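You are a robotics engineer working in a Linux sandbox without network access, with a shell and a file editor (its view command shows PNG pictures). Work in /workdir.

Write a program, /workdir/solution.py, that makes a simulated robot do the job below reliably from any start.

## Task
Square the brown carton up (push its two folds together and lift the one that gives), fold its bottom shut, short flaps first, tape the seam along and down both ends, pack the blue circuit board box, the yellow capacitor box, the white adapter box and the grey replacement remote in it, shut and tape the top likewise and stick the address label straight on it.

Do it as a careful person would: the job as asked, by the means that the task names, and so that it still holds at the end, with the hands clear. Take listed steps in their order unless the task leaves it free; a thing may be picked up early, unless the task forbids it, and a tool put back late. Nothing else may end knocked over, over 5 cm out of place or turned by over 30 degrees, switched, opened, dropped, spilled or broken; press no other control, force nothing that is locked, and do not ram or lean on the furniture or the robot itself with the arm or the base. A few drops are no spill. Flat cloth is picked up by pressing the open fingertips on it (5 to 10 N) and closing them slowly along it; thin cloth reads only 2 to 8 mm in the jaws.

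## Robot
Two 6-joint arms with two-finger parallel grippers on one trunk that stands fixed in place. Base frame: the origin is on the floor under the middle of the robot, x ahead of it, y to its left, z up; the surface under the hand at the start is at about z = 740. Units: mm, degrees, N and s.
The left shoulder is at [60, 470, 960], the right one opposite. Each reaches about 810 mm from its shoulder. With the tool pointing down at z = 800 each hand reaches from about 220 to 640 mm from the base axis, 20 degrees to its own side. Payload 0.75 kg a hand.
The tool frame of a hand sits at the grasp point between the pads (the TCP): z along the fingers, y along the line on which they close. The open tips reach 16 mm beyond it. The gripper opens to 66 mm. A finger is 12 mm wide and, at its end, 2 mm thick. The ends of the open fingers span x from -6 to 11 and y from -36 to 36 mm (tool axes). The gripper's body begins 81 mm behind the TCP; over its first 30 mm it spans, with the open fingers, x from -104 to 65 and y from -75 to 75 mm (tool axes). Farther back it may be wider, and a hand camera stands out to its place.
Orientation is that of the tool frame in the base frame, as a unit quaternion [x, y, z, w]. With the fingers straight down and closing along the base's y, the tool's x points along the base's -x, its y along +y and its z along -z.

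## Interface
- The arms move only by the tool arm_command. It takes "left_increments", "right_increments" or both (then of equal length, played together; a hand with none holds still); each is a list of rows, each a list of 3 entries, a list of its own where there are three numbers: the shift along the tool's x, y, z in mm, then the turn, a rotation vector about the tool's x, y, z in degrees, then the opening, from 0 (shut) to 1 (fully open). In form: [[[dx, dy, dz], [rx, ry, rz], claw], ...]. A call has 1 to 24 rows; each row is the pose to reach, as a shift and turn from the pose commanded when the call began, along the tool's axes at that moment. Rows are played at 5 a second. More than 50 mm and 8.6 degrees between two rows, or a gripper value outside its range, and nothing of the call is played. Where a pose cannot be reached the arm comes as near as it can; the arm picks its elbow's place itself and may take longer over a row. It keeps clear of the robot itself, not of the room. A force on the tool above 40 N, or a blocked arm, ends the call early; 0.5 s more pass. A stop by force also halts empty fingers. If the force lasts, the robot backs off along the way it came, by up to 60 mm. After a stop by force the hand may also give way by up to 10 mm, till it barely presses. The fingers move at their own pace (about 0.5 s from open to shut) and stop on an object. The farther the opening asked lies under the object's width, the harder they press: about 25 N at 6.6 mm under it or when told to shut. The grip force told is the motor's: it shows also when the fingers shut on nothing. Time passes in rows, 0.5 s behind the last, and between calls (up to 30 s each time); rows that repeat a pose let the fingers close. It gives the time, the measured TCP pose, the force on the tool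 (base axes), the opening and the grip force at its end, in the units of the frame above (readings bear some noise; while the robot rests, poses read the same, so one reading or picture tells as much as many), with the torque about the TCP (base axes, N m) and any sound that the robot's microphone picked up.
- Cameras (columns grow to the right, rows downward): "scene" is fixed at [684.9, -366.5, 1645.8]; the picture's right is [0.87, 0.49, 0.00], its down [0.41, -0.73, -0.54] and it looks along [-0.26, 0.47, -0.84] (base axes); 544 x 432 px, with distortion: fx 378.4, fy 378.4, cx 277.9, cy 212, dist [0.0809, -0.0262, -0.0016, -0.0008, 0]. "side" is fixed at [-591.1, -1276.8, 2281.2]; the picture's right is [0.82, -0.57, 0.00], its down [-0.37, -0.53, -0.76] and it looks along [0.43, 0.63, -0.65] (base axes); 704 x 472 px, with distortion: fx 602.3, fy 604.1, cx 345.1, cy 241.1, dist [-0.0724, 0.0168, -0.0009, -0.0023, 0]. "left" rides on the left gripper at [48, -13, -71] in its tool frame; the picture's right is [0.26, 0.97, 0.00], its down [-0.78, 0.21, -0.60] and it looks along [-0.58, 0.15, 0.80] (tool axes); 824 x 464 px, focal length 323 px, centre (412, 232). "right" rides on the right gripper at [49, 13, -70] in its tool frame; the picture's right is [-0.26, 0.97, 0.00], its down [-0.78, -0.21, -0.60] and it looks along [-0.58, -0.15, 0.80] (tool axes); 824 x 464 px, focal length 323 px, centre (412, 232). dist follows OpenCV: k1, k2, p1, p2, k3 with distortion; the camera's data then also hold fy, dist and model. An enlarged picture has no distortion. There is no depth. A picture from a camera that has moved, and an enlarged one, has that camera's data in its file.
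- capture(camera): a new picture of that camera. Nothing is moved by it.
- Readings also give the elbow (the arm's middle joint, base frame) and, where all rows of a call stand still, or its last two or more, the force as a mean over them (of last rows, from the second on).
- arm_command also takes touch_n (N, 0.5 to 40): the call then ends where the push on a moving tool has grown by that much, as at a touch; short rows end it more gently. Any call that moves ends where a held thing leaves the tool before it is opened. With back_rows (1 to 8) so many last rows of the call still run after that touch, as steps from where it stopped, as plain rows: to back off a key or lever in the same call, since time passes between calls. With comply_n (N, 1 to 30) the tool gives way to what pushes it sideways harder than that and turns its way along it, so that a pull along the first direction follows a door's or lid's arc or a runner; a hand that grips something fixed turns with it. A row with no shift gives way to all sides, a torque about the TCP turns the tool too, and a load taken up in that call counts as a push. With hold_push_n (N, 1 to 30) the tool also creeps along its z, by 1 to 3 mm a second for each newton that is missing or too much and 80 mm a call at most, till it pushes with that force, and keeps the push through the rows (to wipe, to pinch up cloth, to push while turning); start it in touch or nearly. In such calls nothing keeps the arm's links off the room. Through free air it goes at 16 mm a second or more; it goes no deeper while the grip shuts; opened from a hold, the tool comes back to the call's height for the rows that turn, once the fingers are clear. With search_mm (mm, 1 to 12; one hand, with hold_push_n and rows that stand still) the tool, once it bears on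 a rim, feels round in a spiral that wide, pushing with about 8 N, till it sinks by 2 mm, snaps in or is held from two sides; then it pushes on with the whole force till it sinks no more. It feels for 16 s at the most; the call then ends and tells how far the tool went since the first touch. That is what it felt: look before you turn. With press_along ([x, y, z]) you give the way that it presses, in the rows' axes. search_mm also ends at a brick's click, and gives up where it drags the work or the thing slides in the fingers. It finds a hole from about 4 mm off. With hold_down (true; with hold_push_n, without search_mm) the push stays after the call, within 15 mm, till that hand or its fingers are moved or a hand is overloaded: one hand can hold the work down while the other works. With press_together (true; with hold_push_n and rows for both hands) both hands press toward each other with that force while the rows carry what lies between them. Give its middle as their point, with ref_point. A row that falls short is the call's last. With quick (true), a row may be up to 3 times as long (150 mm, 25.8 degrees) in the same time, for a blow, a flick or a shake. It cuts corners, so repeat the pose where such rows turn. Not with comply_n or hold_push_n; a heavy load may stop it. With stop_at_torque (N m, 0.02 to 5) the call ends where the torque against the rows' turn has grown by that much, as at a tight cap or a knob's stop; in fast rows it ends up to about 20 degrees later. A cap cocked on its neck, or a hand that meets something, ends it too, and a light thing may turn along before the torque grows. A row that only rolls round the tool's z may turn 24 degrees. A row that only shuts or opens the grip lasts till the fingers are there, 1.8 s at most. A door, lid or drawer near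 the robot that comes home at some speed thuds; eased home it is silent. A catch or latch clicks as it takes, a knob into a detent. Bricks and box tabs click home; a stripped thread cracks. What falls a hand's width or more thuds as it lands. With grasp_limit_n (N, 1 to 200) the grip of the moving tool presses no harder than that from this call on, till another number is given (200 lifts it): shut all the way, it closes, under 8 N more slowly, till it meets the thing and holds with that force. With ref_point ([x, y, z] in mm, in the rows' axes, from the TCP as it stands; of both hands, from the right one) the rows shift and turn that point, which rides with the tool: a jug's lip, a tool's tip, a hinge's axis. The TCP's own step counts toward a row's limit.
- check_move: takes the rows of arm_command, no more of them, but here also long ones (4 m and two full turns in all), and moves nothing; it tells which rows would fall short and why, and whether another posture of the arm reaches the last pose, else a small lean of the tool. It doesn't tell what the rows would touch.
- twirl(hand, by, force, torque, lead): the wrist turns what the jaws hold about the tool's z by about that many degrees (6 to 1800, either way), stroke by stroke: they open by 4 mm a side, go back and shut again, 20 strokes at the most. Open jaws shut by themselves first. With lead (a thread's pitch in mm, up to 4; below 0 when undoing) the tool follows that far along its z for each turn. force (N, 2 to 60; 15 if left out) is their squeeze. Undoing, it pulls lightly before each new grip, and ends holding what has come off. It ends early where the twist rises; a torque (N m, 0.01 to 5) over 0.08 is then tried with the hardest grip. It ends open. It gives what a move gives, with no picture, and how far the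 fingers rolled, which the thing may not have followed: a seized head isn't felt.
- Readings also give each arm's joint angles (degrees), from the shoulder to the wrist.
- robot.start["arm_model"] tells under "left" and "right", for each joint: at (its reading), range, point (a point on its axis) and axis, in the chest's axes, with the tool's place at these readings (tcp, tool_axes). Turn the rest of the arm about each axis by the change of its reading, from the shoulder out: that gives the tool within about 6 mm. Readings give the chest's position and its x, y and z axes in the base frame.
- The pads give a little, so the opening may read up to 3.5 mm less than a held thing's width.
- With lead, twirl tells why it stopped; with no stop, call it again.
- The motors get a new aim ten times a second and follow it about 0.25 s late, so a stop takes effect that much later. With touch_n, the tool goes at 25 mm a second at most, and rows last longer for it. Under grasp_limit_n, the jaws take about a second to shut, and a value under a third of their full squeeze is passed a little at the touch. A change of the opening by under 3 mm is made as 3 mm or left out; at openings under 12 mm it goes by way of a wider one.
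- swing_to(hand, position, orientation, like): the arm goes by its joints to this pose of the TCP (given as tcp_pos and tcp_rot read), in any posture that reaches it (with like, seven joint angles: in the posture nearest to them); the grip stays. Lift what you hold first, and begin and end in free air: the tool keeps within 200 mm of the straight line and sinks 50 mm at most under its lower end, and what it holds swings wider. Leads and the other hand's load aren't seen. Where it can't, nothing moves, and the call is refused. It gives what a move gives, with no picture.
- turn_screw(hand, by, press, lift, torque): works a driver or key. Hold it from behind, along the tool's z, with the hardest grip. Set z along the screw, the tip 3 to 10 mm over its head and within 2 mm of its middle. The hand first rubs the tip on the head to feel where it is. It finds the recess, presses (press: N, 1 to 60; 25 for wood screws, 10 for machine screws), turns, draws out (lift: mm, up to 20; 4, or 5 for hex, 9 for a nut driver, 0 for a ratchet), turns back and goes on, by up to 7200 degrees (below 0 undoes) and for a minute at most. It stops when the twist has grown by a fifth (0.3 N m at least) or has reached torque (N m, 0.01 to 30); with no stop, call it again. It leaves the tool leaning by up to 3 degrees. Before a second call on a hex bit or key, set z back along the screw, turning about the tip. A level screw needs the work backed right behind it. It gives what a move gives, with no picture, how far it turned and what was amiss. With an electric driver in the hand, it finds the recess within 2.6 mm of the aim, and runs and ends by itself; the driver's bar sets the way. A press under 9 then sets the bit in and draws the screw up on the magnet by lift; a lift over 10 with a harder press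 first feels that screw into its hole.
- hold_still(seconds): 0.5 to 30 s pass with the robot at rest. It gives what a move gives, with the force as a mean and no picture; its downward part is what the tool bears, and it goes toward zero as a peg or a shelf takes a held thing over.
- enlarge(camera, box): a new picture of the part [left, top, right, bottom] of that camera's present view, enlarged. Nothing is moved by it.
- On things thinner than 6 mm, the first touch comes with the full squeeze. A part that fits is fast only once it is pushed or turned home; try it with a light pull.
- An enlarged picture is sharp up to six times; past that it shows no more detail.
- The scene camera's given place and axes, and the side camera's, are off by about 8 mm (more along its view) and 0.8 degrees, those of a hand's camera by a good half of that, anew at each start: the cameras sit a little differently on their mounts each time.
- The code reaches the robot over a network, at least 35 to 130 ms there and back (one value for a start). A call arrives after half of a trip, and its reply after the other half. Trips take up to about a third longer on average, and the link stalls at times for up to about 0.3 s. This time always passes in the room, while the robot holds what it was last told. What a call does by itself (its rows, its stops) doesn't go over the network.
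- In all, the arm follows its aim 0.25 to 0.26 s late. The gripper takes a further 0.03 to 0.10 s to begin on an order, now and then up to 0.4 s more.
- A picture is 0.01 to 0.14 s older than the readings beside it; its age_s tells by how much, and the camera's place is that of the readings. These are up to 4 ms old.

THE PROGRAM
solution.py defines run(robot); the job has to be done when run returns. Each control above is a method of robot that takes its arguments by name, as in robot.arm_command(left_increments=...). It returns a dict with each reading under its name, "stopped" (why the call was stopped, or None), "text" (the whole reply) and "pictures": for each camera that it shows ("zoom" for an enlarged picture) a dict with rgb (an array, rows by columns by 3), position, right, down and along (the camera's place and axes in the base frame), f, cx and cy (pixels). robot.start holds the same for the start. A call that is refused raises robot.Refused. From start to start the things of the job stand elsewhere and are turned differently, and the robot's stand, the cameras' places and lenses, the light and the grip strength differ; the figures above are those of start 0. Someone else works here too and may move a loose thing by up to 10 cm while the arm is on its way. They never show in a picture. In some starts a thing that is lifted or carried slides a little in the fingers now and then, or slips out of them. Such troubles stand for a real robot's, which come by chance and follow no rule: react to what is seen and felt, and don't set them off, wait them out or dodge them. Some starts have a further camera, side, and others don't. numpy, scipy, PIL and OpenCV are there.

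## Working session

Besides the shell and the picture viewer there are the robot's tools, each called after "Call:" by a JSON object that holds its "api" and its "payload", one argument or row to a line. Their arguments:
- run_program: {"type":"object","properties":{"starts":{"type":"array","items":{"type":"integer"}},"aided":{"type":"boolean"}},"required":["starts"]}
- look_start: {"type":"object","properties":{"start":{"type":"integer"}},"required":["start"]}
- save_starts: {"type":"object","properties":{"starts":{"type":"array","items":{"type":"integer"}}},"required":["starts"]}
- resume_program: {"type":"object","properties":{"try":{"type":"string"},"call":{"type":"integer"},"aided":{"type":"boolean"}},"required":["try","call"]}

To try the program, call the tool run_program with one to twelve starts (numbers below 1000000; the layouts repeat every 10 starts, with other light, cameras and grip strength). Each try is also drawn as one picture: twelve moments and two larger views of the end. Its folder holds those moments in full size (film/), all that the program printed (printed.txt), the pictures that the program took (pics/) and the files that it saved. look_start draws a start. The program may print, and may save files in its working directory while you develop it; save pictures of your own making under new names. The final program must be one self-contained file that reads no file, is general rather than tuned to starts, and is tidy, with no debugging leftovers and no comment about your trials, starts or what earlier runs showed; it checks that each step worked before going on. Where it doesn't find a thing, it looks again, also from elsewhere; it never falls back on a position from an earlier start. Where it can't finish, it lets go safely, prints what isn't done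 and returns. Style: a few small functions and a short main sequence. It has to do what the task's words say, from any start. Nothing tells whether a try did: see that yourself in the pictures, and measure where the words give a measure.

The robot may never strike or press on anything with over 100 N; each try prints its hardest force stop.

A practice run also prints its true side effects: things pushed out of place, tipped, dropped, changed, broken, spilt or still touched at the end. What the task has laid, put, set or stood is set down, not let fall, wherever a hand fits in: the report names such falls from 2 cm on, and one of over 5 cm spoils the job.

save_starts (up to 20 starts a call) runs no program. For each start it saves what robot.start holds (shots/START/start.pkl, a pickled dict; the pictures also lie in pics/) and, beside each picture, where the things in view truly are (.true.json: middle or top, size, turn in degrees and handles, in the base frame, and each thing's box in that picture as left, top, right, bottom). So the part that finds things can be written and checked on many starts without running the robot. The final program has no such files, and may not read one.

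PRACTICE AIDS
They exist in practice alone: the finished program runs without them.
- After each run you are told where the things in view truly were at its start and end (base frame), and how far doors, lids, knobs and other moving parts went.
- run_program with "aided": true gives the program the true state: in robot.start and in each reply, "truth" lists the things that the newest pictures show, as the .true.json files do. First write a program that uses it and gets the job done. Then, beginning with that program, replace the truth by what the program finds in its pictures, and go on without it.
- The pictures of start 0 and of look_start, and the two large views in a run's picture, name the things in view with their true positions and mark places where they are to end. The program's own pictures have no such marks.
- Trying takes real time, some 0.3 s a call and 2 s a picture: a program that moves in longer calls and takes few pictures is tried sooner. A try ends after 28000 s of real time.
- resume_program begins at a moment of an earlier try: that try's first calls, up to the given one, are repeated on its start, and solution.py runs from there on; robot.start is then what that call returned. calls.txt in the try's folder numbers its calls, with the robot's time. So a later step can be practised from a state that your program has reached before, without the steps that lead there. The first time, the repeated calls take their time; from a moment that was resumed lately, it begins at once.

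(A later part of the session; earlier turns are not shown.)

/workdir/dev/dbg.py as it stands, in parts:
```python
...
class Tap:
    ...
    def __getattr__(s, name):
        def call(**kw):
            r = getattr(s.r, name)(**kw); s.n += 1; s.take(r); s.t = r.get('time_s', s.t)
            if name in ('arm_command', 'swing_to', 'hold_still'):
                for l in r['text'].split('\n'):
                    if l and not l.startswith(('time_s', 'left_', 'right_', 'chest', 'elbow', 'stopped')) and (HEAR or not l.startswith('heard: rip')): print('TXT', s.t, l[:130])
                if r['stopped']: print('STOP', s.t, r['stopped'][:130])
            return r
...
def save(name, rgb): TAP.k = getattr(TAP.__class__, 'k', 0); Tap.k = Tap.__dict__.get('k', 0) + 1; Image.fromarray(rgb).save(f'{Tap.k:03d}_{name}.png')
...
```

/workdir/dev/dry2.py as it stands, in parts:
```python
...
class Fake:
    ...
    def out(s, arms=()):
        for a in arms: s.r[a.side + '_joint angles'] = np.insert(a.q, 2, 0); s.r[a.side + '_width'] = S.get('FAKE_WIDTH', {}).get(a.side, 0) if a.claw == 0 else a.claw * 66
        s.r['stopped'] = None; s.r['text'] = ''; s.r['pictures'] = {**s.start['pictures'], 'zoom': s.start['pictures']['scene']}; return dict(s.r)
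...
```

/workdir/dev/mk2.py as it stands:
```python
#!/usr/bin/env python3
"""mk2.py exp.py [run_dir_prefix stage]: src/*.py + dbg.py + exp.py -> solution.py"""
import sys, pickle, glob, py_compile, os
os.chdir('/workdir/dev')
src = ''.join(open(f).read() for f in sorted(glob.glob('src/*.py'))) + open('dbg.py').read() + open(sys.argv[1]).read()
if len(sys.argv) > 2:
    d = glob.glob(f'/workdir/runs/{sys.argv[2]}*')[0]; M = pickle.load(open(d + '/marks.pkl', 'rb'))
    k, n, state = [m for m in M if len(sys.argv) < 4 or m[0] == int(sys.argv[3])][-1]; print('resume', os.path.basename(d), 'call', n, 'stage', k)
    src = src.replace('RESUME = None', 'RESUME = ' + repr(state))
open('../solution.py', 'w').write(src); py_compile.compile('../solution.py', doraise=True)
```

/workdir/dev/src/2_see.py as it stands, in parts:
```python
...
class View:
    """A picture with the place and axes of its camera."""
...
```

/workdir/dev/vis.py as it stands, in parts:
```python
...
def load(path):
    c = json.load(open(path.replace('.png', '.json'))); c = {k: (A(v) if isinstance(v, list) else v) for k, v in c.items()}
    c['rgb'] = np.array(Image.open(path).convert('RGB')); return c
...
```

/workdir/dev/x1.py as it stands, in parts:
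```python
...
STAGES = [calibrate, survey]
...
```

```bash
cd /workdir/dev; sed -i "s/'elbow', 'stopped'))/'elbow', 'stopped', 'left j', 'right j', 'stops so far'))/" dbg.py
cat > off.py <<'EOF'
import glob
exec(''.join(open(f).read() for f in sorted(glob.glob('/workdir/dev/src/*.py'))) + open('/workdir/dev/dbg.py').read())
def views(d):
    V, T = pickle.load(open(glob.glob(f'/workdir/runs/{d}*')[0] + '/views.pkl', 'rb')); out = {}
    for tag, v in V: out[tag] = View.__new__(View); out[tag].__dict__.update(v)
    return out, T
def sheet(ims, cols, w, path='/tmp/m.png'):
    ims = [cv2.resize(im, (w, im.shape[0] * w // im.shape[1]), interpolation=cv2.INTER_AREA) for im in ims]; rows = [ims[i:i + cols] for i in range(0, len(ims), cols)]
    M = np.zeros((sum(max(i.shape[0] for i in r) for r in rows), cols * w, 3), np.uint8); y = 0
    for r in rows:
        for j, im in enumerate(r): M[y:y + im.shape[0], j * w:j * w + w] = im
        y += max(i.shape[0] for i in r)
    Image.fromarray(M).save(path)
EOF
python3 - <<'EOF'
exec(open('/workdir/dev/off.py').read())
V,T=views('055_start12'); print([(k,v.rgb.shape[:2]) for k,v in V.items()])
sheet([v.rgb for v in V.values()],5,310)
print(V['left yellow capacitor box'].place, V['left yellow capacitor box'].axes)
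EOF
grep -n "186\.\|185\." ../runs/055_start12/calls.txt | cut -c1-150; grep -h calib ../runs/055_start12/printed.txt
```

```text
[('scene all', (435, 544)), ('scene items', (435, 544)), ('scene right', (435, 544)), ('scene carton', (435, 544)), ('left carton', (464, 824)), ('right carton', (464, 824)), ('right gun', (464, 824)), ('left blue circuit board box', (464, 824)), ('scene blue circuit board box', (435, 544)), ('left yellow capacitor box', (464, 824)), ('scene yellow capacitor box', (435, 544)), ('left white adapter box', (464, 824)), ('scene white adapter box', (435, 544)), ('left address label', (464, 824)), ('scene address label', (435, 544)), ('right grey replacement remote', (464, 824)), ('scene grey replacement remote', (435, 544)), ('right red tape gun', (464, 824)), ('scene red tape gun', (435, 544))]
[502.  484.4 979.1] [[-0.9  0.3  0.3]
 [ 0.4  0.7  0.5]
 [-0.   0.6 -0.8]]
116:116 185.6 s arm_command
117:117 186.7 s arm_command
118:118 186.8 s enlarge
119:119 186.9 s enlarge
calibration 14213 0.17 [np.int64(2233), np.int64(3517)] [ 0.3 -0.1 -0.2  1.3 -3.6 -1.6 -1.   0.9  1.  -0.1 -0.   0.  -1.3  5.5  0.  -0.2  0.  -0.3 -0.4 -0.2 -1.1 -0.1 -3.3  1.3 -0.5 -0.9 -0.1  0.  -0.9 -1.9 -1.5  0.   0.2 -0.  -3.  -4.8 -1.2 -0.4 -0.1 -1. ]
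```

View /tmp/m.png

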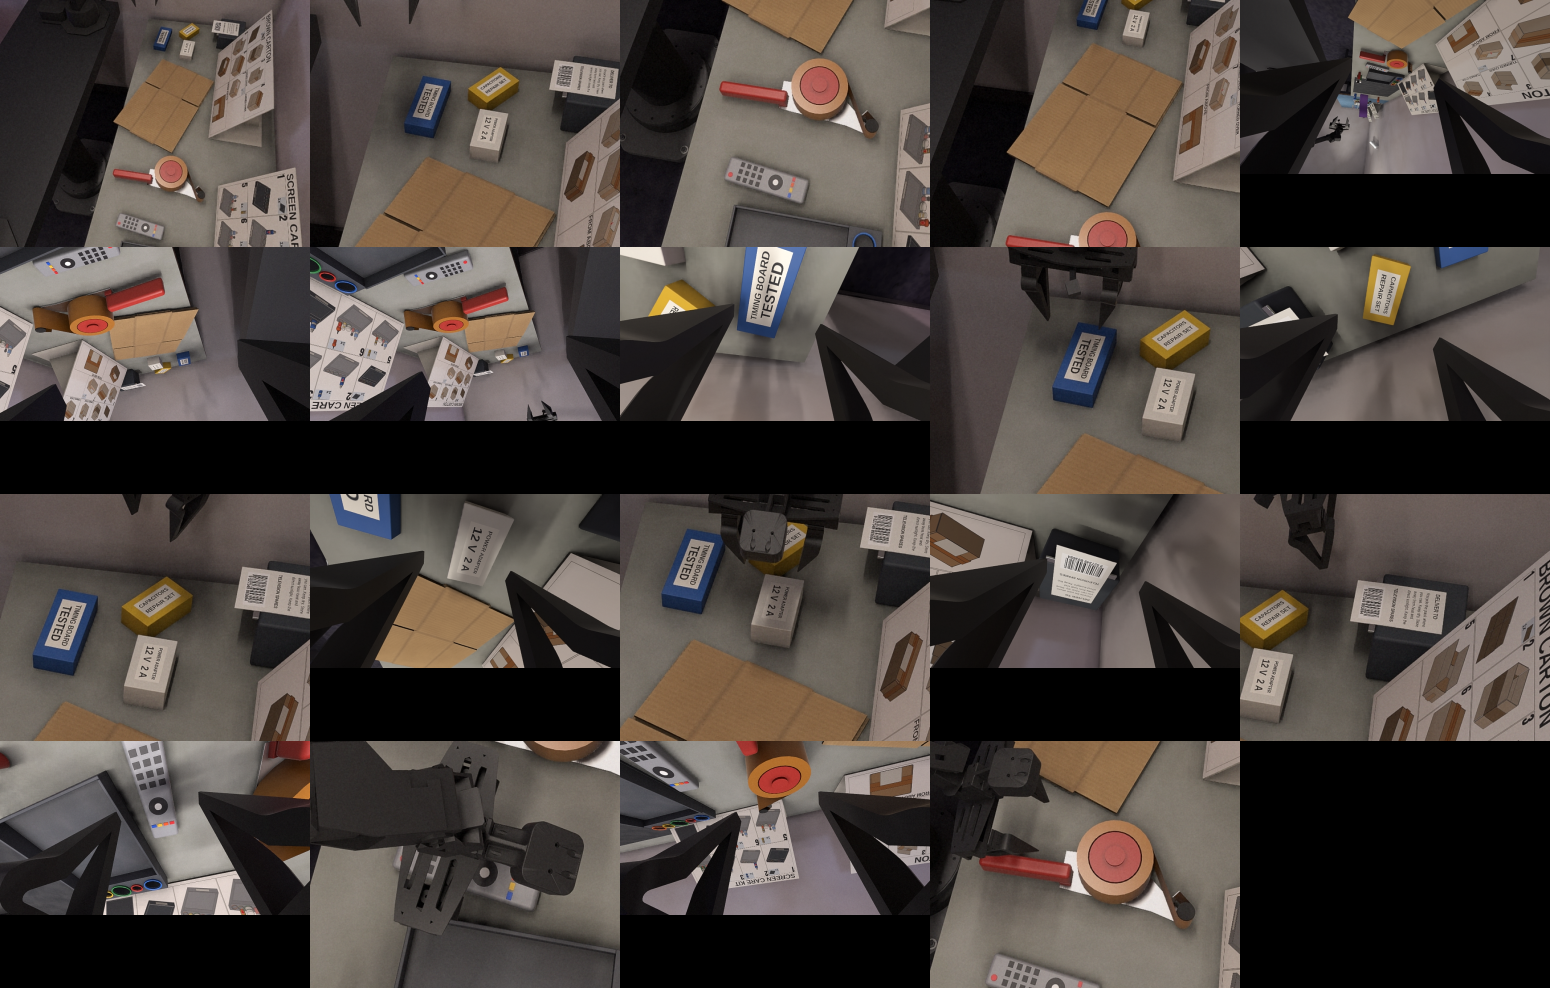

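```bash
cd /workdir/dev; ls; wc -l src/* *.py; cat src/1_base.py
```

```text
ana1.py
ana2.py
ba.py
ba2.py
ba3.py
c1.py
cal.py
cal2.py
cal3.py
cal4.py
crop.py
dbg.py
des.py
dry.py
dry2.py
e1.py
e10.py
e11.py
e12.py
e13.py
e2.py
e3.py
e4.py
e5.py
e6.py
e7.py
e8.py
e9.py
g1.py
g2.py
g3.py
g4.py
lay.py
lib.py
lib1.py
mk.py
mk.sh
mk2.py
mont.py
off.py
s1.py
s2.py
src
steps.py
vis.py
x1.py
zm.py
   267 src/1_base.py
   129 src/2_see.py
     9 ana1.py
    23 ana2.py
    46 ba.py
    23 ba2.py
    20 ba3.py
    28 c1.py
    53 cal.py
    26 cal2.py
    20 cal3.py
    12 cal4.py
     9 crop.py
    45 dbg.py
    29 des.py
    44 dry.py
    34 dry2.py
    10 e1.py
    15 e10.py
    21 e11.py
    17 e12.py
    14 e13.py
    19 e2.py
    21 e3.py
    18 e4.py
    14 e5.py
     2 e6.py
    21 e7.py
    26 e8.py
    19 e9.py
    18 g1.py
    29 g2.py
    17 g3.py
    19 g4.py
    24 lay.py
   167 lib.py
   141 lib1.py
    21 mk.py
    10 mk2.py
    10 mont.py
    13 off.py
    24 s1.py
    20 s2.py
   253 steps.py
    16 vis.py
    23 x1.py
    11 zm.py
  1850 total
"""Squares up a flat carton, shuts and tapes its bottom, packs it, shuts and tapes its top and labels it.

Units are mm, degrees, N and s; poses are in the base frame. The arms and cameras are first calibrated
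against each other. Every later step finds its work in fresh pictures and is checked before the next.
"""
import itertools
from collections import namedtuple

import cv2
import numpy as np
from numpy.linalg import norm
from scipy.optimize import least_squares
from scipy.spatial.transform import Rotation

X, Y, Z = np.eye(3)
TABLE = 740


class Trouble(Exception):
    """A step has failed."""


# ---------------------------------------------------------------- geometry

def vec(*values):
    return np.array(values if len(values) > 1 else values[0], float)


def unit(v):
    return v / norm(v)


def sin(angle):
    return np.sin(np.radians(angle))


def cos(angle):
    return np.cos(np.radians(angle))


def turn(rotvec):
    return Rotation.from_rotvec(rotvec, degrees=True).as_matrix()


def rotvec(R):
    return Rotation.from_matrix(R).as_rotvec(degrees=True)


def heading(azimuth):
    return vec(cos(azimuth), sin(azimuth), 0)


def azimuth(v):
    return np.degrees(np.arctan2(v[1], v[0]))


def frame(z, x):
    """Axes with the given z, and x as near as can be to the given one."""
    y = unit(np.cross(z, x))
    return np.column_stack([np.cross(y, unit(z)), y, unit(z)])


def leaning(toward, angle):
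    """Tool axes with the fingers down and leaning toward a level direction; the jaws close across it."""
    return frame(toward * sin(angle) - Z * cos(angle), -toward * cos(angle) - Z * sin(angle))


# ---------------------------------------------------------------- arms

SHOULDER = {'left': vec(60, 470, 960), 'right': vec(60, -470, 960)}
MIRROR = {'left': vec(-1, 1, 1, -1, 1, -1), 'right': np.ones(6)}
UPPER_ARM, FOREARM, HAND, TIP = vec(60, 0, 300), 300, 200, 16
LOWEST, HIGHEST = vec(-175, -104, 2, -175, 0, -175), vec(175, 70, 178, 175, 126, 175)
STIFFNESS = vec(2.7, 4.6, 4.0, 1.3, 4.0, 0.25)    # N m per degree
JAWS = 66

Way = namedtuple('Way', 'p R claw push', defaults=(None,) * 4)    # what is None stays as it is


def forward(side, q):
    """The joints' places and axes, and the tool's place and axes, at joint angles q."""
    places, axes, p, R = [], [], SHOULDER[side], np.eye(3)
    links = (0 * Z, UPPER_ARM, 0 * Z, FOREARM * Z, 0 * Z, HAND * Z)
    for angle, axis, link in zip(q, vec(Z, Y, Y, Z, Y, Z) * MIRROR[side][:, None], links):
        places.append(p)
        axes.append(R @ axis)
        R = R @ turn(axis * angle)
        p = p + R @ link
    return vec(places), vec(axes), p, R


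def inverse(side, p, R):
    """Joint angles, elbow up and wrist bent forward, for a pose of the tool; the arm stretches if it is too far."""
    def corner(a, b, opposite):
        return np.degrees(np.arccos(np.clip((a * a + b * b - opposite ** 2) / (2 * a * b), -1, 1)))
    wrist, upper, bent = p - R[:, 2] * HAND - SHOULDER[side], norm(UPPER_ARM), azimuth(UPPER_ARM[[2, 0]])
    q1 = azimuth(wrist)
    q2 = azimuth((wrist[2], norm(wrist[:2]))) - corner(upper, norm(wrist), FOREARM) - bent
    q3 = 180 - corner(upper, FOREARM, norm(wrist)) + bent
    M = (turn(Z * q1) @ turn(Y * (q2 + q3))).T @ R
    return vec(q1, q2, q3, azimuth(M[:, 2]), azimuth((M[2, 2], norm(M[2, :2]))), azimuth(M[2] * (-1, 1, 1))) * MIRROR[side]


def true_pose(side, q, fault):
    """Where the tool is when the motors read q; fault holds the joints' offsets and the shoulder's shift and tilt."""
    p, R = forward(side, q + fault[:6])[2:]
    tilt = turn([*fault[9:11], 0])
    return SHOULDER[side] + fault[6:9] + tilt @ (p - SHOULDER[side]), tilt @ R


class Arm:
    """What one arm has been asked to do, and the order that makes its soft joints do that."""

    def __init__(self, side):
        self.side, self.fault, self.claw = side, np.zeros(17), 1
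        self.weight, self.lever, self.adrift = 0, np.zeros(3), False

    def restart(self, q, sent):
        self.q, self.sent, self.push = q, sent, np.zeros(3)
        self.p, self.R = true_pose(self.side, q, self.fault)
        self.sense, self.trim = np.zeros(6), np.zeros(6)

    def joints(self, p, R):
        back, base = turn([*self.fault[9:11], 0]).T, SHOULDER[self.side]
        return inverse(self.side, base + back @ (p - base - self.fault[6:9]), back @ R) - self.fault[:6]

    def order(self, p, R, claw, push):
        """The pose to command so that the tool gets to p, R and pushes there, given sag and friction."""
        q = self.joints(p, R)
        if np.abs(q - self.q).max() > 60 or (q < LOWEST - 8).any() or (q > HIGHEST + 8).any():
            raise Trouble(f'the {self.side} hand cannot reach {p.round()}')
        self.sense = np.clip(self.sense + (q - self.q) / 0.15, -1, 1)
        self.p, self.R, self.q, self.claw, self.push = p, R, q, claw, push
        places, axes, tool, _ = forward(self.side, q)
        spans = np.diff([*places[[1, 2, 4]], tool], axis=0) @ heading(azimuth(places[4] - places[0])) / 300
        sag = vec(0, 0.15 + spans @ (0.98, 0.7, 0.38), 0.28, 0, 0, 0)
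        friction = vec(0.16, max(0.4, 0.6 + spans @ (0.36, 0.29, 0)), 0.42, 0.17, 0.24, 0.17)
        moments = np.cross(tool + R @ self.lever - places, push) + np.cross(tool - places, Z * self.weight)
        aim = q - sag + 0.9 * friction * self.sense + self.trim + (moments * axes).sum(1) / 1000 / STIFFNESS
        return (*forward(self.side, np.clip(aim, LOWEST + 1, HIGHEST - 1))[2:], claw)


def between(start, end, k):
    return start[0] + (end[0] - start[0]) * k, start[1] @ turn(rotvec(start[1].T @ end[1]) * k)


def steps_needed(start, end, shift, angle):
    return int(max(norm(end[0] - start[0]) / shift, norm(rotvec(start[1].T @ end[1])) / angle)) + 1


class Bot:
    """Moves the hands by true poses and takes calibrated pictures."""

    def __init__(self, robot):
        self.robot, self.reply, self.scene_fault = robot, robot.start, np.zeros(6)
        self.arm = {side: Arm(side) for side in SHOULDER}
        self.restart()
        self.lens = {name: View(robot.start['pictures'][name]) for name in ('scene', *SHOULDER)}
        for side, arm in self.arm.items():
            self.lens[side] = self.lens[side].seen_from(*arm.sent)

    def restart(self):
        for side, arm in self.arm.items():
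            R = Rotation.from_quat(self.reply[side + '_tcp_rot']).as_matrix()
            arm.restart(self.angles(side), (vec(self.reply[side + '_tcp_pos']), R))

    def angles(self, side):
        return np.delete(self.reply[side + '_joint angles'], 2)

    def pose(self, side):
        return true_pose(side, self.angles(side), self.arm[side].fault)

    def width(self, side):
        return self.reply[side + '_width']

    def move(self, ways, step=30, swing=6):
        """Lead each hand through its list of ways, in step with the other; False if a force stopped them."""
        arms = [self.arm[side] for side in ways]
        rows = [[arm.sent for arm in arms]]
        for leg in zip(*ways.values()):
            starts = [Way(arm.p, arm.R, arm.claw, arm.push) for arm in arms]
            idle = [start if way.p is None else start._replace(push=0 * Z) for start, way in zip(starts, leg)]
            ends = [Way(*(old if new is None else new for old, new in zip(*pair))) for pair in zip(idle, leg)]
            count = max(max(steps_needed(a, b, step, swing), int(norm(b.push - a.push) / 4)) for a, b in zip(starts, ends))
            for k in np.arange(1, count + 1) / count:
                last = rows[-1]
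                orders = [arm.order(*between(a, b, k), b.claw, a.push + (b.push - a.push) * k)
                          for arm, a, b in zip(arms, starts, ends)]
                parts = max(steps_needed(a, b, 49, 8.5) for a, b in zip(last, orders))
                rows += [[(*between(a, b, (i + 1) / parts), b[2]) for a, b in zip(last, orders)] for i in range(parts)]
        return all(self.play(arms, rows[i:i + 24]) for i in range(1, len(rows), 24))

    def play(self, arms, rows):
        increments = {}
        for arm, poses in zip(arms, zip(*rows)):
            (p0, R0), arm.sent = arm.sent, poses[-1][:2]
            increments[arm.side + '_increments'] = [
                [((p - p0) @ R0).tolist(), rotvec(R0.T @ R).tolist(), float(claw)] for p, R, claw in poses]
        self.reply = self.robot.arm_command(**increments)
        for arm in arms:
            arm.adrift |= arm.side + ' hand out of reach' in self.reply['text']
        if self.reply['stopped']:
            self.restart()
        return not self.reply['stopped']

    def go(self, side, *ways, **pace):
        return self.move({side: ways}, **pace)

    def both(self, *pairs, **pace):
        return self.move(dict(zip(SHOULDER, zip(*pairs))), **pace)

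    def shift(self, side, *shifts, **pace):
        return self.go(side, *[Way(self.arm[side].p + shift) for shift in shifts], **pace)

    def settle(self, *sides):
        """In free air, take out what the model of sag and friction has missed."""
        for side in sides * 2:
            arm = self.arm[side]
            if norm(self.pose(side)[0] - arm.p) > 1.5:
                miss = arm.q - self.angles(side)
                clear = np.abs(miss) > 0.1
                arm.trim = np.clip(arm.trim + clear * miss * np.where(miss * arm.sense > 0, 1, 0.3), -2, 2)
                arm.sense = np.where(clear, np.sign(miss), arm.sense)
                self.go(side, Way())

    def travel(self, side, way, height=1030):
        """Up to a safe height, over by the joints, and down to the way."""
        def raised(p, R):
            p = vec(p[0], p[1], max(p[2], height))
            wrist = p - R[:, 2] * HAND - SHOULDER[side]
            return p - heading(azimuth(wrist)) * max(0, norm(wrist[:2]) - np.sqrt(565 ** 2 - wrist[2] ** 2)), R
        arm = self.arm[side]
        q0, q1 = arm.joints(*raised(arm.p, arm.R)), arm.joints(*raised(way.p, way.R))
        shares = np.linspace(0, 1, int(np.abs(q1 - q0).max() / 5) + 2)
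        over = [Way(*raised(*true_pose(side, q0 + (q1 - q0) * k, arm.fault))) for k in shares]
        arm.trim = np.zeros(6)
        self.go(side, *over, Way(claw=way.claw), step=40, swing=8)
        if arm.adrift:
            self.reply = self.robot.swing_to(hand=side, position=arm.sent[0].tolist(), like=np.insert(arm.q, 2, 0).tolist(),
                                             orientation=Rotation.from_matrix(arm.sent[1]).as_quat().tolist())
            arm.adrift = False
        return self.go(side, way, step=40, swing=8)

    def wait(self, seconds):
        for _ in range(seconds // 15):
            self.reply = self.robot.hold_still(seconds=15)

    def camera(self, name):
        """Where a camera is told to be and where it truly is, both as a frame that its lens is fixed in."""
        if name == 'scene':
            told = self.lens[name].place
            return (told, np.eye(3)), (told + self.scene_fault[:3], turn(self.scene_fault[3:]))
        (p, R), fault = self.pose(name), self.arm[name].fault
        return forward(name, self.angles(name))[2:], (p + R @ fault[11:14], R @ turn(fault[14:]))

    def look(self, name, middle, radius):
        """An enlarged view of a ball in space, or None if that camera does not see its middle."""
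        told, true = self.camera(name)
        lens = self.lens[name] if name == 'scene' else self.lens[name].moved_to(*true)
        size = vec(lens.rgb.shape[1::-1])
        spot, depth = lens.project(middle), lens.depth(middle)
        if depth < 80 or (spot < 0).any() or (spot > size).any():
            return None
        half = np.clip(lens.f * radius / depth, size[0] / 12, size / 2)
        spot = np.clip(spot, half, size - half)
        box = [int(v) for v in (*(spot - half), *(spot + half))]
        return View(self.robot.enlarge(camera=name, box=box)['pictures']['zoom']).seen_from(*told).moved_to(*true)
```

```bash
cd /workdir/dev; cat src/2_see.py; cat dbg.py mk2.py dry2.py x1.py off.py
```

```text
# ---------------------------------------------------------------- pictures

class View:
    """A picture with the place and axes of its camera."""

    def __init__(self, picture):
        self.picture, self.rgb, self.f = picture, picture['rgb'], picture['f']
        self.place = vec(picture['position'])
        self.axes = turn(rotvec(np.column_stack([picture[k] for k in ('right', 'down', 'along')])))

    def moved_to(self, p, R):
        view = View(self.picture)
        view.place, view.axes = p + R @ self.place, R @ self.axes
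        return view

    def seen_from(self, p, R):
        return self.moved_to(-p @ R, R.T)

    def depth(self, points):
        return (points - self.place) @ self.axes[:, 2]

    def project(self, points):
        d = (points - self.place) @ self.axes
        return d[..., :2] / np.maximum(d[..., 2:], 1) * self.f + (self.picture['cx'], self.picture['cy'])

    def sample(self, image, points):
        return cv2.remap(image, self.project(points).astype(np.float32), None, cv2.INTER_LINEAR)

    def colours(self):
        """Log brightness, red over green and green over blue, all taken from the grey of the table."""
        mix = vec((1 / 3, 1, 0), (1 / 3, -1, 1), (1 / 3, 0, -1))
        logs = cv2.GaussianBlur((np.log(self.rgb + 8.0) @ mix).astype(np.float32), None, 0.8)
        grey = (np.abs(logs[..., 1:]).max(2) < 0.17) & (logs[..., 0] > 4.3)
        return logs - (np.median(logs[grey], 0) if grey.sum() > 1000 else np.float32((5, 0, 0)))


def grid(corner, across, down, width, height):
    rows, columns = np.indices((height, width))
    return corner + columns[..., None] * across + rows[..., None] * down


# ---------------------------------------------------------------- calibration

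POSTURES = [(5, 15, 75, 5, 90, -50), (5, 10, 130, 105, 65, -125), (10, 20, 115, 100, 95, -20), (5, 25, 90, 80, 90, 25),
            (65, 35, 70, -40, 100, 40), (65, 40, 65, -60, 80, 85), (65, 15, 120, -80, 60, 120),
            (60, 10, 125, -105, 40, 60), (60, 30, 60, -55, 85, -85), (55, 30, 65, -45, 55, -115)]
ARM_SPREAD = [1, 0.3, 0.3, 3, 3, 3] + [2] * 3 + [0.2] * 2 + [3] * 3 + [0.3] * 3
SPREAD = vec(ARM_SPREAD * 2 + [7] * 3 + [0.6] * 3)


def features(view):
    """Keypoints, descriptors and rays of the view, laid flat on the back of the bench and on its top."""
    grey, found = cv2.cvtColor(view.rgb, cv2.COLOR_RGB2GRAY), []
    for corner, down, height in ((vec(810, 600, 1060), unit(vec(-0.42, 0, -1)), 400), (vec(750, 600, 760), -X, 520)):
        keys, descriptors = cv2.SIFT_create(1000, enable_precise_upscale=True).detectAndCompute(
            view.sample(grey, grid(corner, -Y, down, 1300, height)), None)
        spots = vec([key.pt for key in keys]).reshape(-1, 2)
        rays = corner + spots @ vec(-Y, down) - view.place
        found.append((spots, descriptors, rays / norm(rays, axis=1)[:, None]))
    return found


def shared_rays(one, other):
    """Pairs of rays that meet in the same point of some flat thing."""
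    for (spots, descriptors, rays), (spots2, descriptors2, rays2) in zip(one, other):
        if min(len(spots), len(spots2)) < 10:
            continue
        pairs = np.array([(a.queryIdx, a.trainIdx) for a, b in cv2.BFMatcher().knnMatch(descriptors, descriptors2, 2)
                          if a.distance < 0.75 * b.distance])
        while len(pairs) >= 10:
            flat = cv2.findHomography(spots[pairs[:, 0]], spots2[pairs[:, 1]], cv2.RANSAC, 1.5, maxIters=400)[1][:, 0] > 0
            if flat.sum() < 10:
                break
            yield from zip(rays[pairs[flat, 0]], rays2[pairs[flat, 1]])
            pairs = pairs[~flat]


def calibrate(bot):
    """Look at the bench from many postures and find the faults of arms and cameras that make all rays meet."""
    shots = []
    for side in SHOULDER:
        rest(bot)
        for q in POSTURES:
            bot.travel(side, Way(*forward(side, vec(q))[2:], 1), 930)
            bot.go(side, Way())
            shots.append((side, bot.reply, View(bot.robot.capture(camera=side)['pictures'][side])))
    rest(bot)
    for spot in [vec(730, y, 870) for y in (-380, -220, 30, 160, 290)] + [vec(600, 480, 790), vec(430, 470, 760), vec(480, -260, 760)]:
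        shots += [('scene', bot.reply, view) for view in [bot.look('scene', spot, 130)] if view]
    found = [features(view) for _, _, view in shots]
    i, j, ray, ray2 = map(np.array, zip(*[(i, j, *rays) for i, j in itertools.combinations(range(len(shots)), 2)
                                          if shots[i][0] != 'scene' for rays in shared_rays(found[i], found[j])]))

    def gaps(faults):
        bot.arm['left'].fault, bot.arm['right'].fault, bot.scene_fault = np.split(faults, (17, 34))
        places, turns = [], []
        for name, bot.reply, view in shots:
            told, true = bot.camera(name)
            turns.append(true[1] @ told[1].T)
            places.append(true[0] + turns[-1] @ (view.place - told[0]))
        base = vec(places)[j] - vec(places)[i]
        a, b = np.einsum('nij,nj->ni', vec(turns)[i], ray), np.einsum('nij,nj->ni', vec(turns)[j], ray2)
        return 320 * (np.cross(base, a) * b).sum(1) / np.hypot(norm(np.cross(base, a), axis=1), norm(np.cross(base, b), axis=1))

    def misfit(faults, pixels):
        e = gaps(faults) / pixels
        return np.r_[e / (1 + e * e) ** 0.4 / 2, faults / SPREAD]

    faults = 0 * SPREAD
    for pixels in (10, 3, 1, 0.4):
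        faults = least_squares(misfit, faults, x_scale=SPREAD, max_nfev=8, args=(pixels,)).x
    gap = np.abs(gaps(faults))
    for arm in bot.arm.values():
        arm.p, arm.R = true_pose(arm.side, arm.q, arm.fault)
    note('calibration', len(gap), np.median(gap), [(gap[j >= 20] < 1).sum(), (gap[(i < 10) & (j >= 10) & (j < 20)] < 1).sum()], faults)
    if np.median(gap) > 0.5:
        raise Trouble('the pictures do not agree')


def rest(bot, *sides):
    """Take the hands out of the way and out of the scene camera's sight lines, their own cameras toward the work."""
    for side in sides or SHOULDER:
        place = vec(380, 330, 1060) if side == 'left' else vec(300, -640, 1080)
        way = Way(place, leaning(unit((WORK - place) * (1, 1, 0)), 35 if side == 'left' else 50), 1)
        if norm(bot.arm[side].p - place) > 20:
            bot.travel(side, way)
WORK = vec(415, -45, TABLE)


# ================================================================ development tail
import pickle, time, json, traceback
from PIL import Image
np.set_printoptions(precision=1, suppress=True, linewidth=220)
RESUME = None
class Tap:
    def __init__(s, robot): s.r = robot; s.start = robot.start; s.Refused = robot.Refused; s.n = 0; s.truth = {}; s.t = robot.start['time_s']; s.take(robot.start); s.views = []
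    def take(s, r):
        for t in r.get('truth') or []: s.truth[t['name']] = t
    def __getattr__(s, name):
        def call(**kw):
            r = getattr(s.r, name)(**kw); s.n += 1; s.take(r); s.t = r.get('time_s', s.t)
            if name in ('arm_command', 'swing_to', 'hold_still'):
                for l in r['text'].split('\n'):
                    if l and not l.startswith(('time_s', 'left_', 'right_', 'chest', 'elbow', 'stopped', 'left j', 'right j', 'stops so far')) and (HEAR or not l.startswith('heard: rip')): print('TXT', s.t, l[:130])
                if r['stopped']: print('STOP', s.t, r['stopped'][:130])
            return r
        return call
HEAR = False
def note(*a): print(*[np.round(v, 2) if isinstance(v, float) else v for v in a])
def save(name, rgb): TAP.k = getattr(TAP.__class__, 'k', 0); Tap.k = Tap.__dict__.get('k', 0) + 1; Image.fromarray(rgb).save(f'{Tap.k:03d}_{name}.png')
def run(robot):
    global TAP, BOT
    TAP = Tap(robot); MARKS = []
    if RESUME:
        n, k0, state, truth = pickle.loads(RESUME); bot = Bot.__new__(Bot); TAP.n = n; TAP.truth = truth
        bot.__dict__.update(state); bot.robot = TAP
        bot.arm = {h: Arm(h) for h in SHOULDER}
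        for h in SHOULDER: bot.arm[h].__dict__.update(state['arm'][h])
        bot.lens = {}
        for h, d in state['lens'].items(): bot.lens[h] = View.__new__(View); bot.lens[h].__dict__.update(d); bot.lens[h].rgb = bot.lens[h].picture['rgb'] = np.zeros(d['shape'], np.uint8)
    else: bot = Bot(TAP); k0 = 0
    BOT = bot
    def mark(k):
        st = {a: v for a, v in bot.__dict__.items() if a != 'robot'}; st['arm'] = {h: a.__dict__ for h, a in bot.arm.items()}; st['reply'] = {a: v for a, v in bot.reply.items() if a not in ('pictures', 'truth', 'arm_model')}
        st['lens'] = {h: dict(f=v.f, place=v.place, axes=v.axes, shape=v.rgb.shape, picture={a: w for a, w in v.picture.items() if a != 'rgb'}) for h, v in bot.lens.items()}
        MARKS.append((k, TAP.n, pickle.dumps((TAP.n, k, st, TAP.truth)))); pickle.dump(MARKS, open('marks.pkl', 'wb'))
    try:
        for k, stage in enumerate(STAGES):
            if k >= k0: mark(k); stage(bot)
        mark(len(STAGES))
    except Trouble as e: print('TROUBLE at stage', k, TAP.t, e)
    except Exception: print('stage', k, traceback.format_exc()[-700:])
#!/usr/bin/env python3
"""mk2.py exp.py [run_dir_prefix stage]: src/*.py + dbg.py + exp.py -> solution.py"""
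import sys, pickle, glob, py_compile, os
os.chdir('/workdir/dev')
src = ''.join(open(f).read() for f in sorted(glob.glob('src/*.py'))) + open('dbg.py').read() + open(sys.argv[1]).read()
if len(sys.argv) > 2:
    d = glob.glob(f'/workdir/runs/{sys.argv[2]}*')[0]; M = pickle.load(open(d + '/marks.pkl', 'rb'))
    k, n, state = [m for m in M if len(sys.argv) < 4 or m[0] == int(sys.argv[3])][-1]; print('resume', os.path.basename(d), 'call', n, 'stage', k)
    src = src.replace('RESUME = None', 'RESUME = ' + repr(state))
open('../solution.py', 'w').write(src); py_compile.compile('../solution.py', doraise=True)
#!/usr/bin/env python3
"""dry2.py: check reach etc. of ../solution.py on an ideal fake robot; vision is replaced by exp's FAKE hooks"""
import sys, os, pickle, json, glob, io, contextlib
os.makedirs('/tmp/dry', exist_ok=True); os.chdir('/tmp/dry')
S = {}; exec(open('/workdir/solution.py').read(), S); globals().update({k: v for k, v in S.items() if k[0] != '_'})
n = sys.argv[1] if len(sys.argv) > 1 else '3'
class Fake:
    Refused = KeyError
    def __init__(s):
        s.start = pickle.load(open(f'/workdir/shots/{n}/start.pkl', 'rb')); T = {}
        for f in glob.glob(f'/workdir/shots/{n}/pics/*.true.json'):
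            for t in json.load(open(f))['things']: T[t['name']] = t
        s.start['truth'] = list(T.values()); s.r = dict(s.start); s.k = 0; s.seen = set()
    def out(s, arms=()):
        for a in arms: s.r[a.side + '_joint angles'] = np.insert(a.q, 2, 0); s.r[a.side + '_width'] = S.get('FAKE_WIDTH', {}).get(a.side, 0) if a.claw == 0 else a.claw * 66
        s.r['stopped'] = None; s.r['text'] = ''; s.r['pictures'] = {**s.start['pictures'], 'zoom': s.start['pictures']['scene']}; return dict(s.r)
    def arm_command(s, **kw): s.k += 1; s.r['time_s'] += len(list(kw.values())[0]) * .2 + .6; return s.out(S['BOT'].arm.values())
    def capture(s, **kw): return s.out()
    enlarge = hold_still = swing_to = capture
order = Arm.order; worst = {}
def checked(self, p, R, claw, push):
    q = self.joints(p, R); w = p - R[:, 2] * 200 - SHOULDER[self.side]; d = norm(w); m = min((q - LOWEST)[[0, 1, 2, 3, 5]].min(), (HIGHEST - q).min())
    low = min((p + R @ vec(x, y, z))[2] for x, y, z in ((-104, 0, -97), (65, 0, -76), (0, 75, -90), (0, -75, -90)))
    bad = max(d - 578, (14 - q[4]), 6 - m, np.abs(q - self.q).max() - 30, 745 - low)
    if bad > 0:
        st = [f for f in traceback.extract_stack() if f.filename == '<string>' and f.name not in ('move', 'go', 'both', 'shift', 'travel', '<listcomp>', 'run', 'order')]; key = (self.side, *[f'{f.name}:{f.lineno}' for f in st[-2:]])
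        if bad > worst.get(key, (0,))[0]: worst[key] = (bad, f'p={p.round()} reach {d:.0f} low {low:.0f} q={q.round()}')
    return order(self, p, R, claw, push)
Arm.order = checked; S['DRY'] = True
if 'fake' in S: S['fake']()
buf = io.StringIO()
with contextlib.redirect_stdout(buf): f = Fake(); S['run'](f)
for k, v in worst.items(): print(*k, v[1])
L = buf.getvalue(); i = max(L.find('TROUBLE'), L.find('Traceback'), L.find('File "')); print(L[i:][:900] if i >= 0 else '', 'dry done', f.k, 'calls', round(f.r['time_s']), 's')
def survey(bot):
    V = []
    def keep(tag, view):
        if view: V.append((tag, view.__dict__))
    keep('scene all', bot.look('scene', vec(450, 50, 750), 480)); keep('scene items', bot.look('scene', vec(480, 460, 760), 230)); keep('scene right', bot.look('scene', vec(470, -220, 760), 240)); keep('scene carton', bot.look('scene', vec(450, 130, 760), 280))
    keep('left carton', bot.look('left', vec(450, 100, 760), 280)); keep('right carton', bot.look('right', vec(450, 100, 760), 280)); keep('right gun', bot.look('right', vec(470, -200, 760), 240))
    T = dict(TAP.truth)
    for side, names in (('left', ('blue circuit board box', 'yellow capacitor box', 'white adapter box', 'address label')), ('right', ('grey replacement remote', 'red tape gun'))):
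        for name in names:
            if name not in T: continue
            t = T[name]; p = vec(t['centre']) - X * 90 * (name == 'address label'); R = min((frame(-Z, heading(t['yaw'] + k)) for k in (0, 180)), key=lambda R: abs(inverse(side, p, R)[5]))
            if name == 'red tape gun': R = leaning(X, 40); p = p - X * 60 + Z * 40
            if name == 'address label': R = leaning(X, 20)
            bot.travel(side, Way(p + Z * 90, R, 1), 930); bot.settle(side); keep(side + ' ' + name, bot.look(side, vec(t['centre']), 180 if 'gun' in name else 130)); keep('scene ' + name, bot.look('scene', vec(t['centre']), 180 if 'gun' in name else 130))
    pickle.dump((V, TAP.truth), open('views.pkl', 'wb'))
STAGES = [calibrate, survey]
def fake():
    def calibrate(bot):
        for side in SHOULDER:
            rest(bot)
            for q in POSTURES: bot.travel(side, Way(*forward(side, vec(q))[2:], 1), 930)
        rest(bot)
    STAGES[0] = calibrate
import glob
exec(''.join(open(f).read() for f in sorted(glob.glob('/workdir/dev/src/*.py'))) + open('/workdir/dev/dbg.py').read())
def views(d):
    V, T = pickle.load(open(glob.glob(f'/workdir/runs/{d}*')[0] + '/views.pkl', 'rb')); out = {}
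    for tag, v in V: out[tag] = View.__new__(View); out[tag].__dict__.update(v)
    return out, T
def sheet(ims, cols, w, path='/tmp/m.png'):
    ims = [cv2.resize(im, (w, im.shape[0] * w // im.shape[1]), interpolation=cv2.INTER_AREA) for im in ims]; rows = [ims[i:i + cols] for i in range(0, len(ims), cols)]
    M = np.zeros((sum(max(i.shape[0] for i in r) for r in rows), cols * w, 3), np.uint8); y = 0
    for r in rows:
        for j, im in enumerate(r): M[y:y + im.shape[0], j * w:j * w + w] = im
        y += max(i.shape[0] for i in r)
    Image.fromarray(M).save(path)
```

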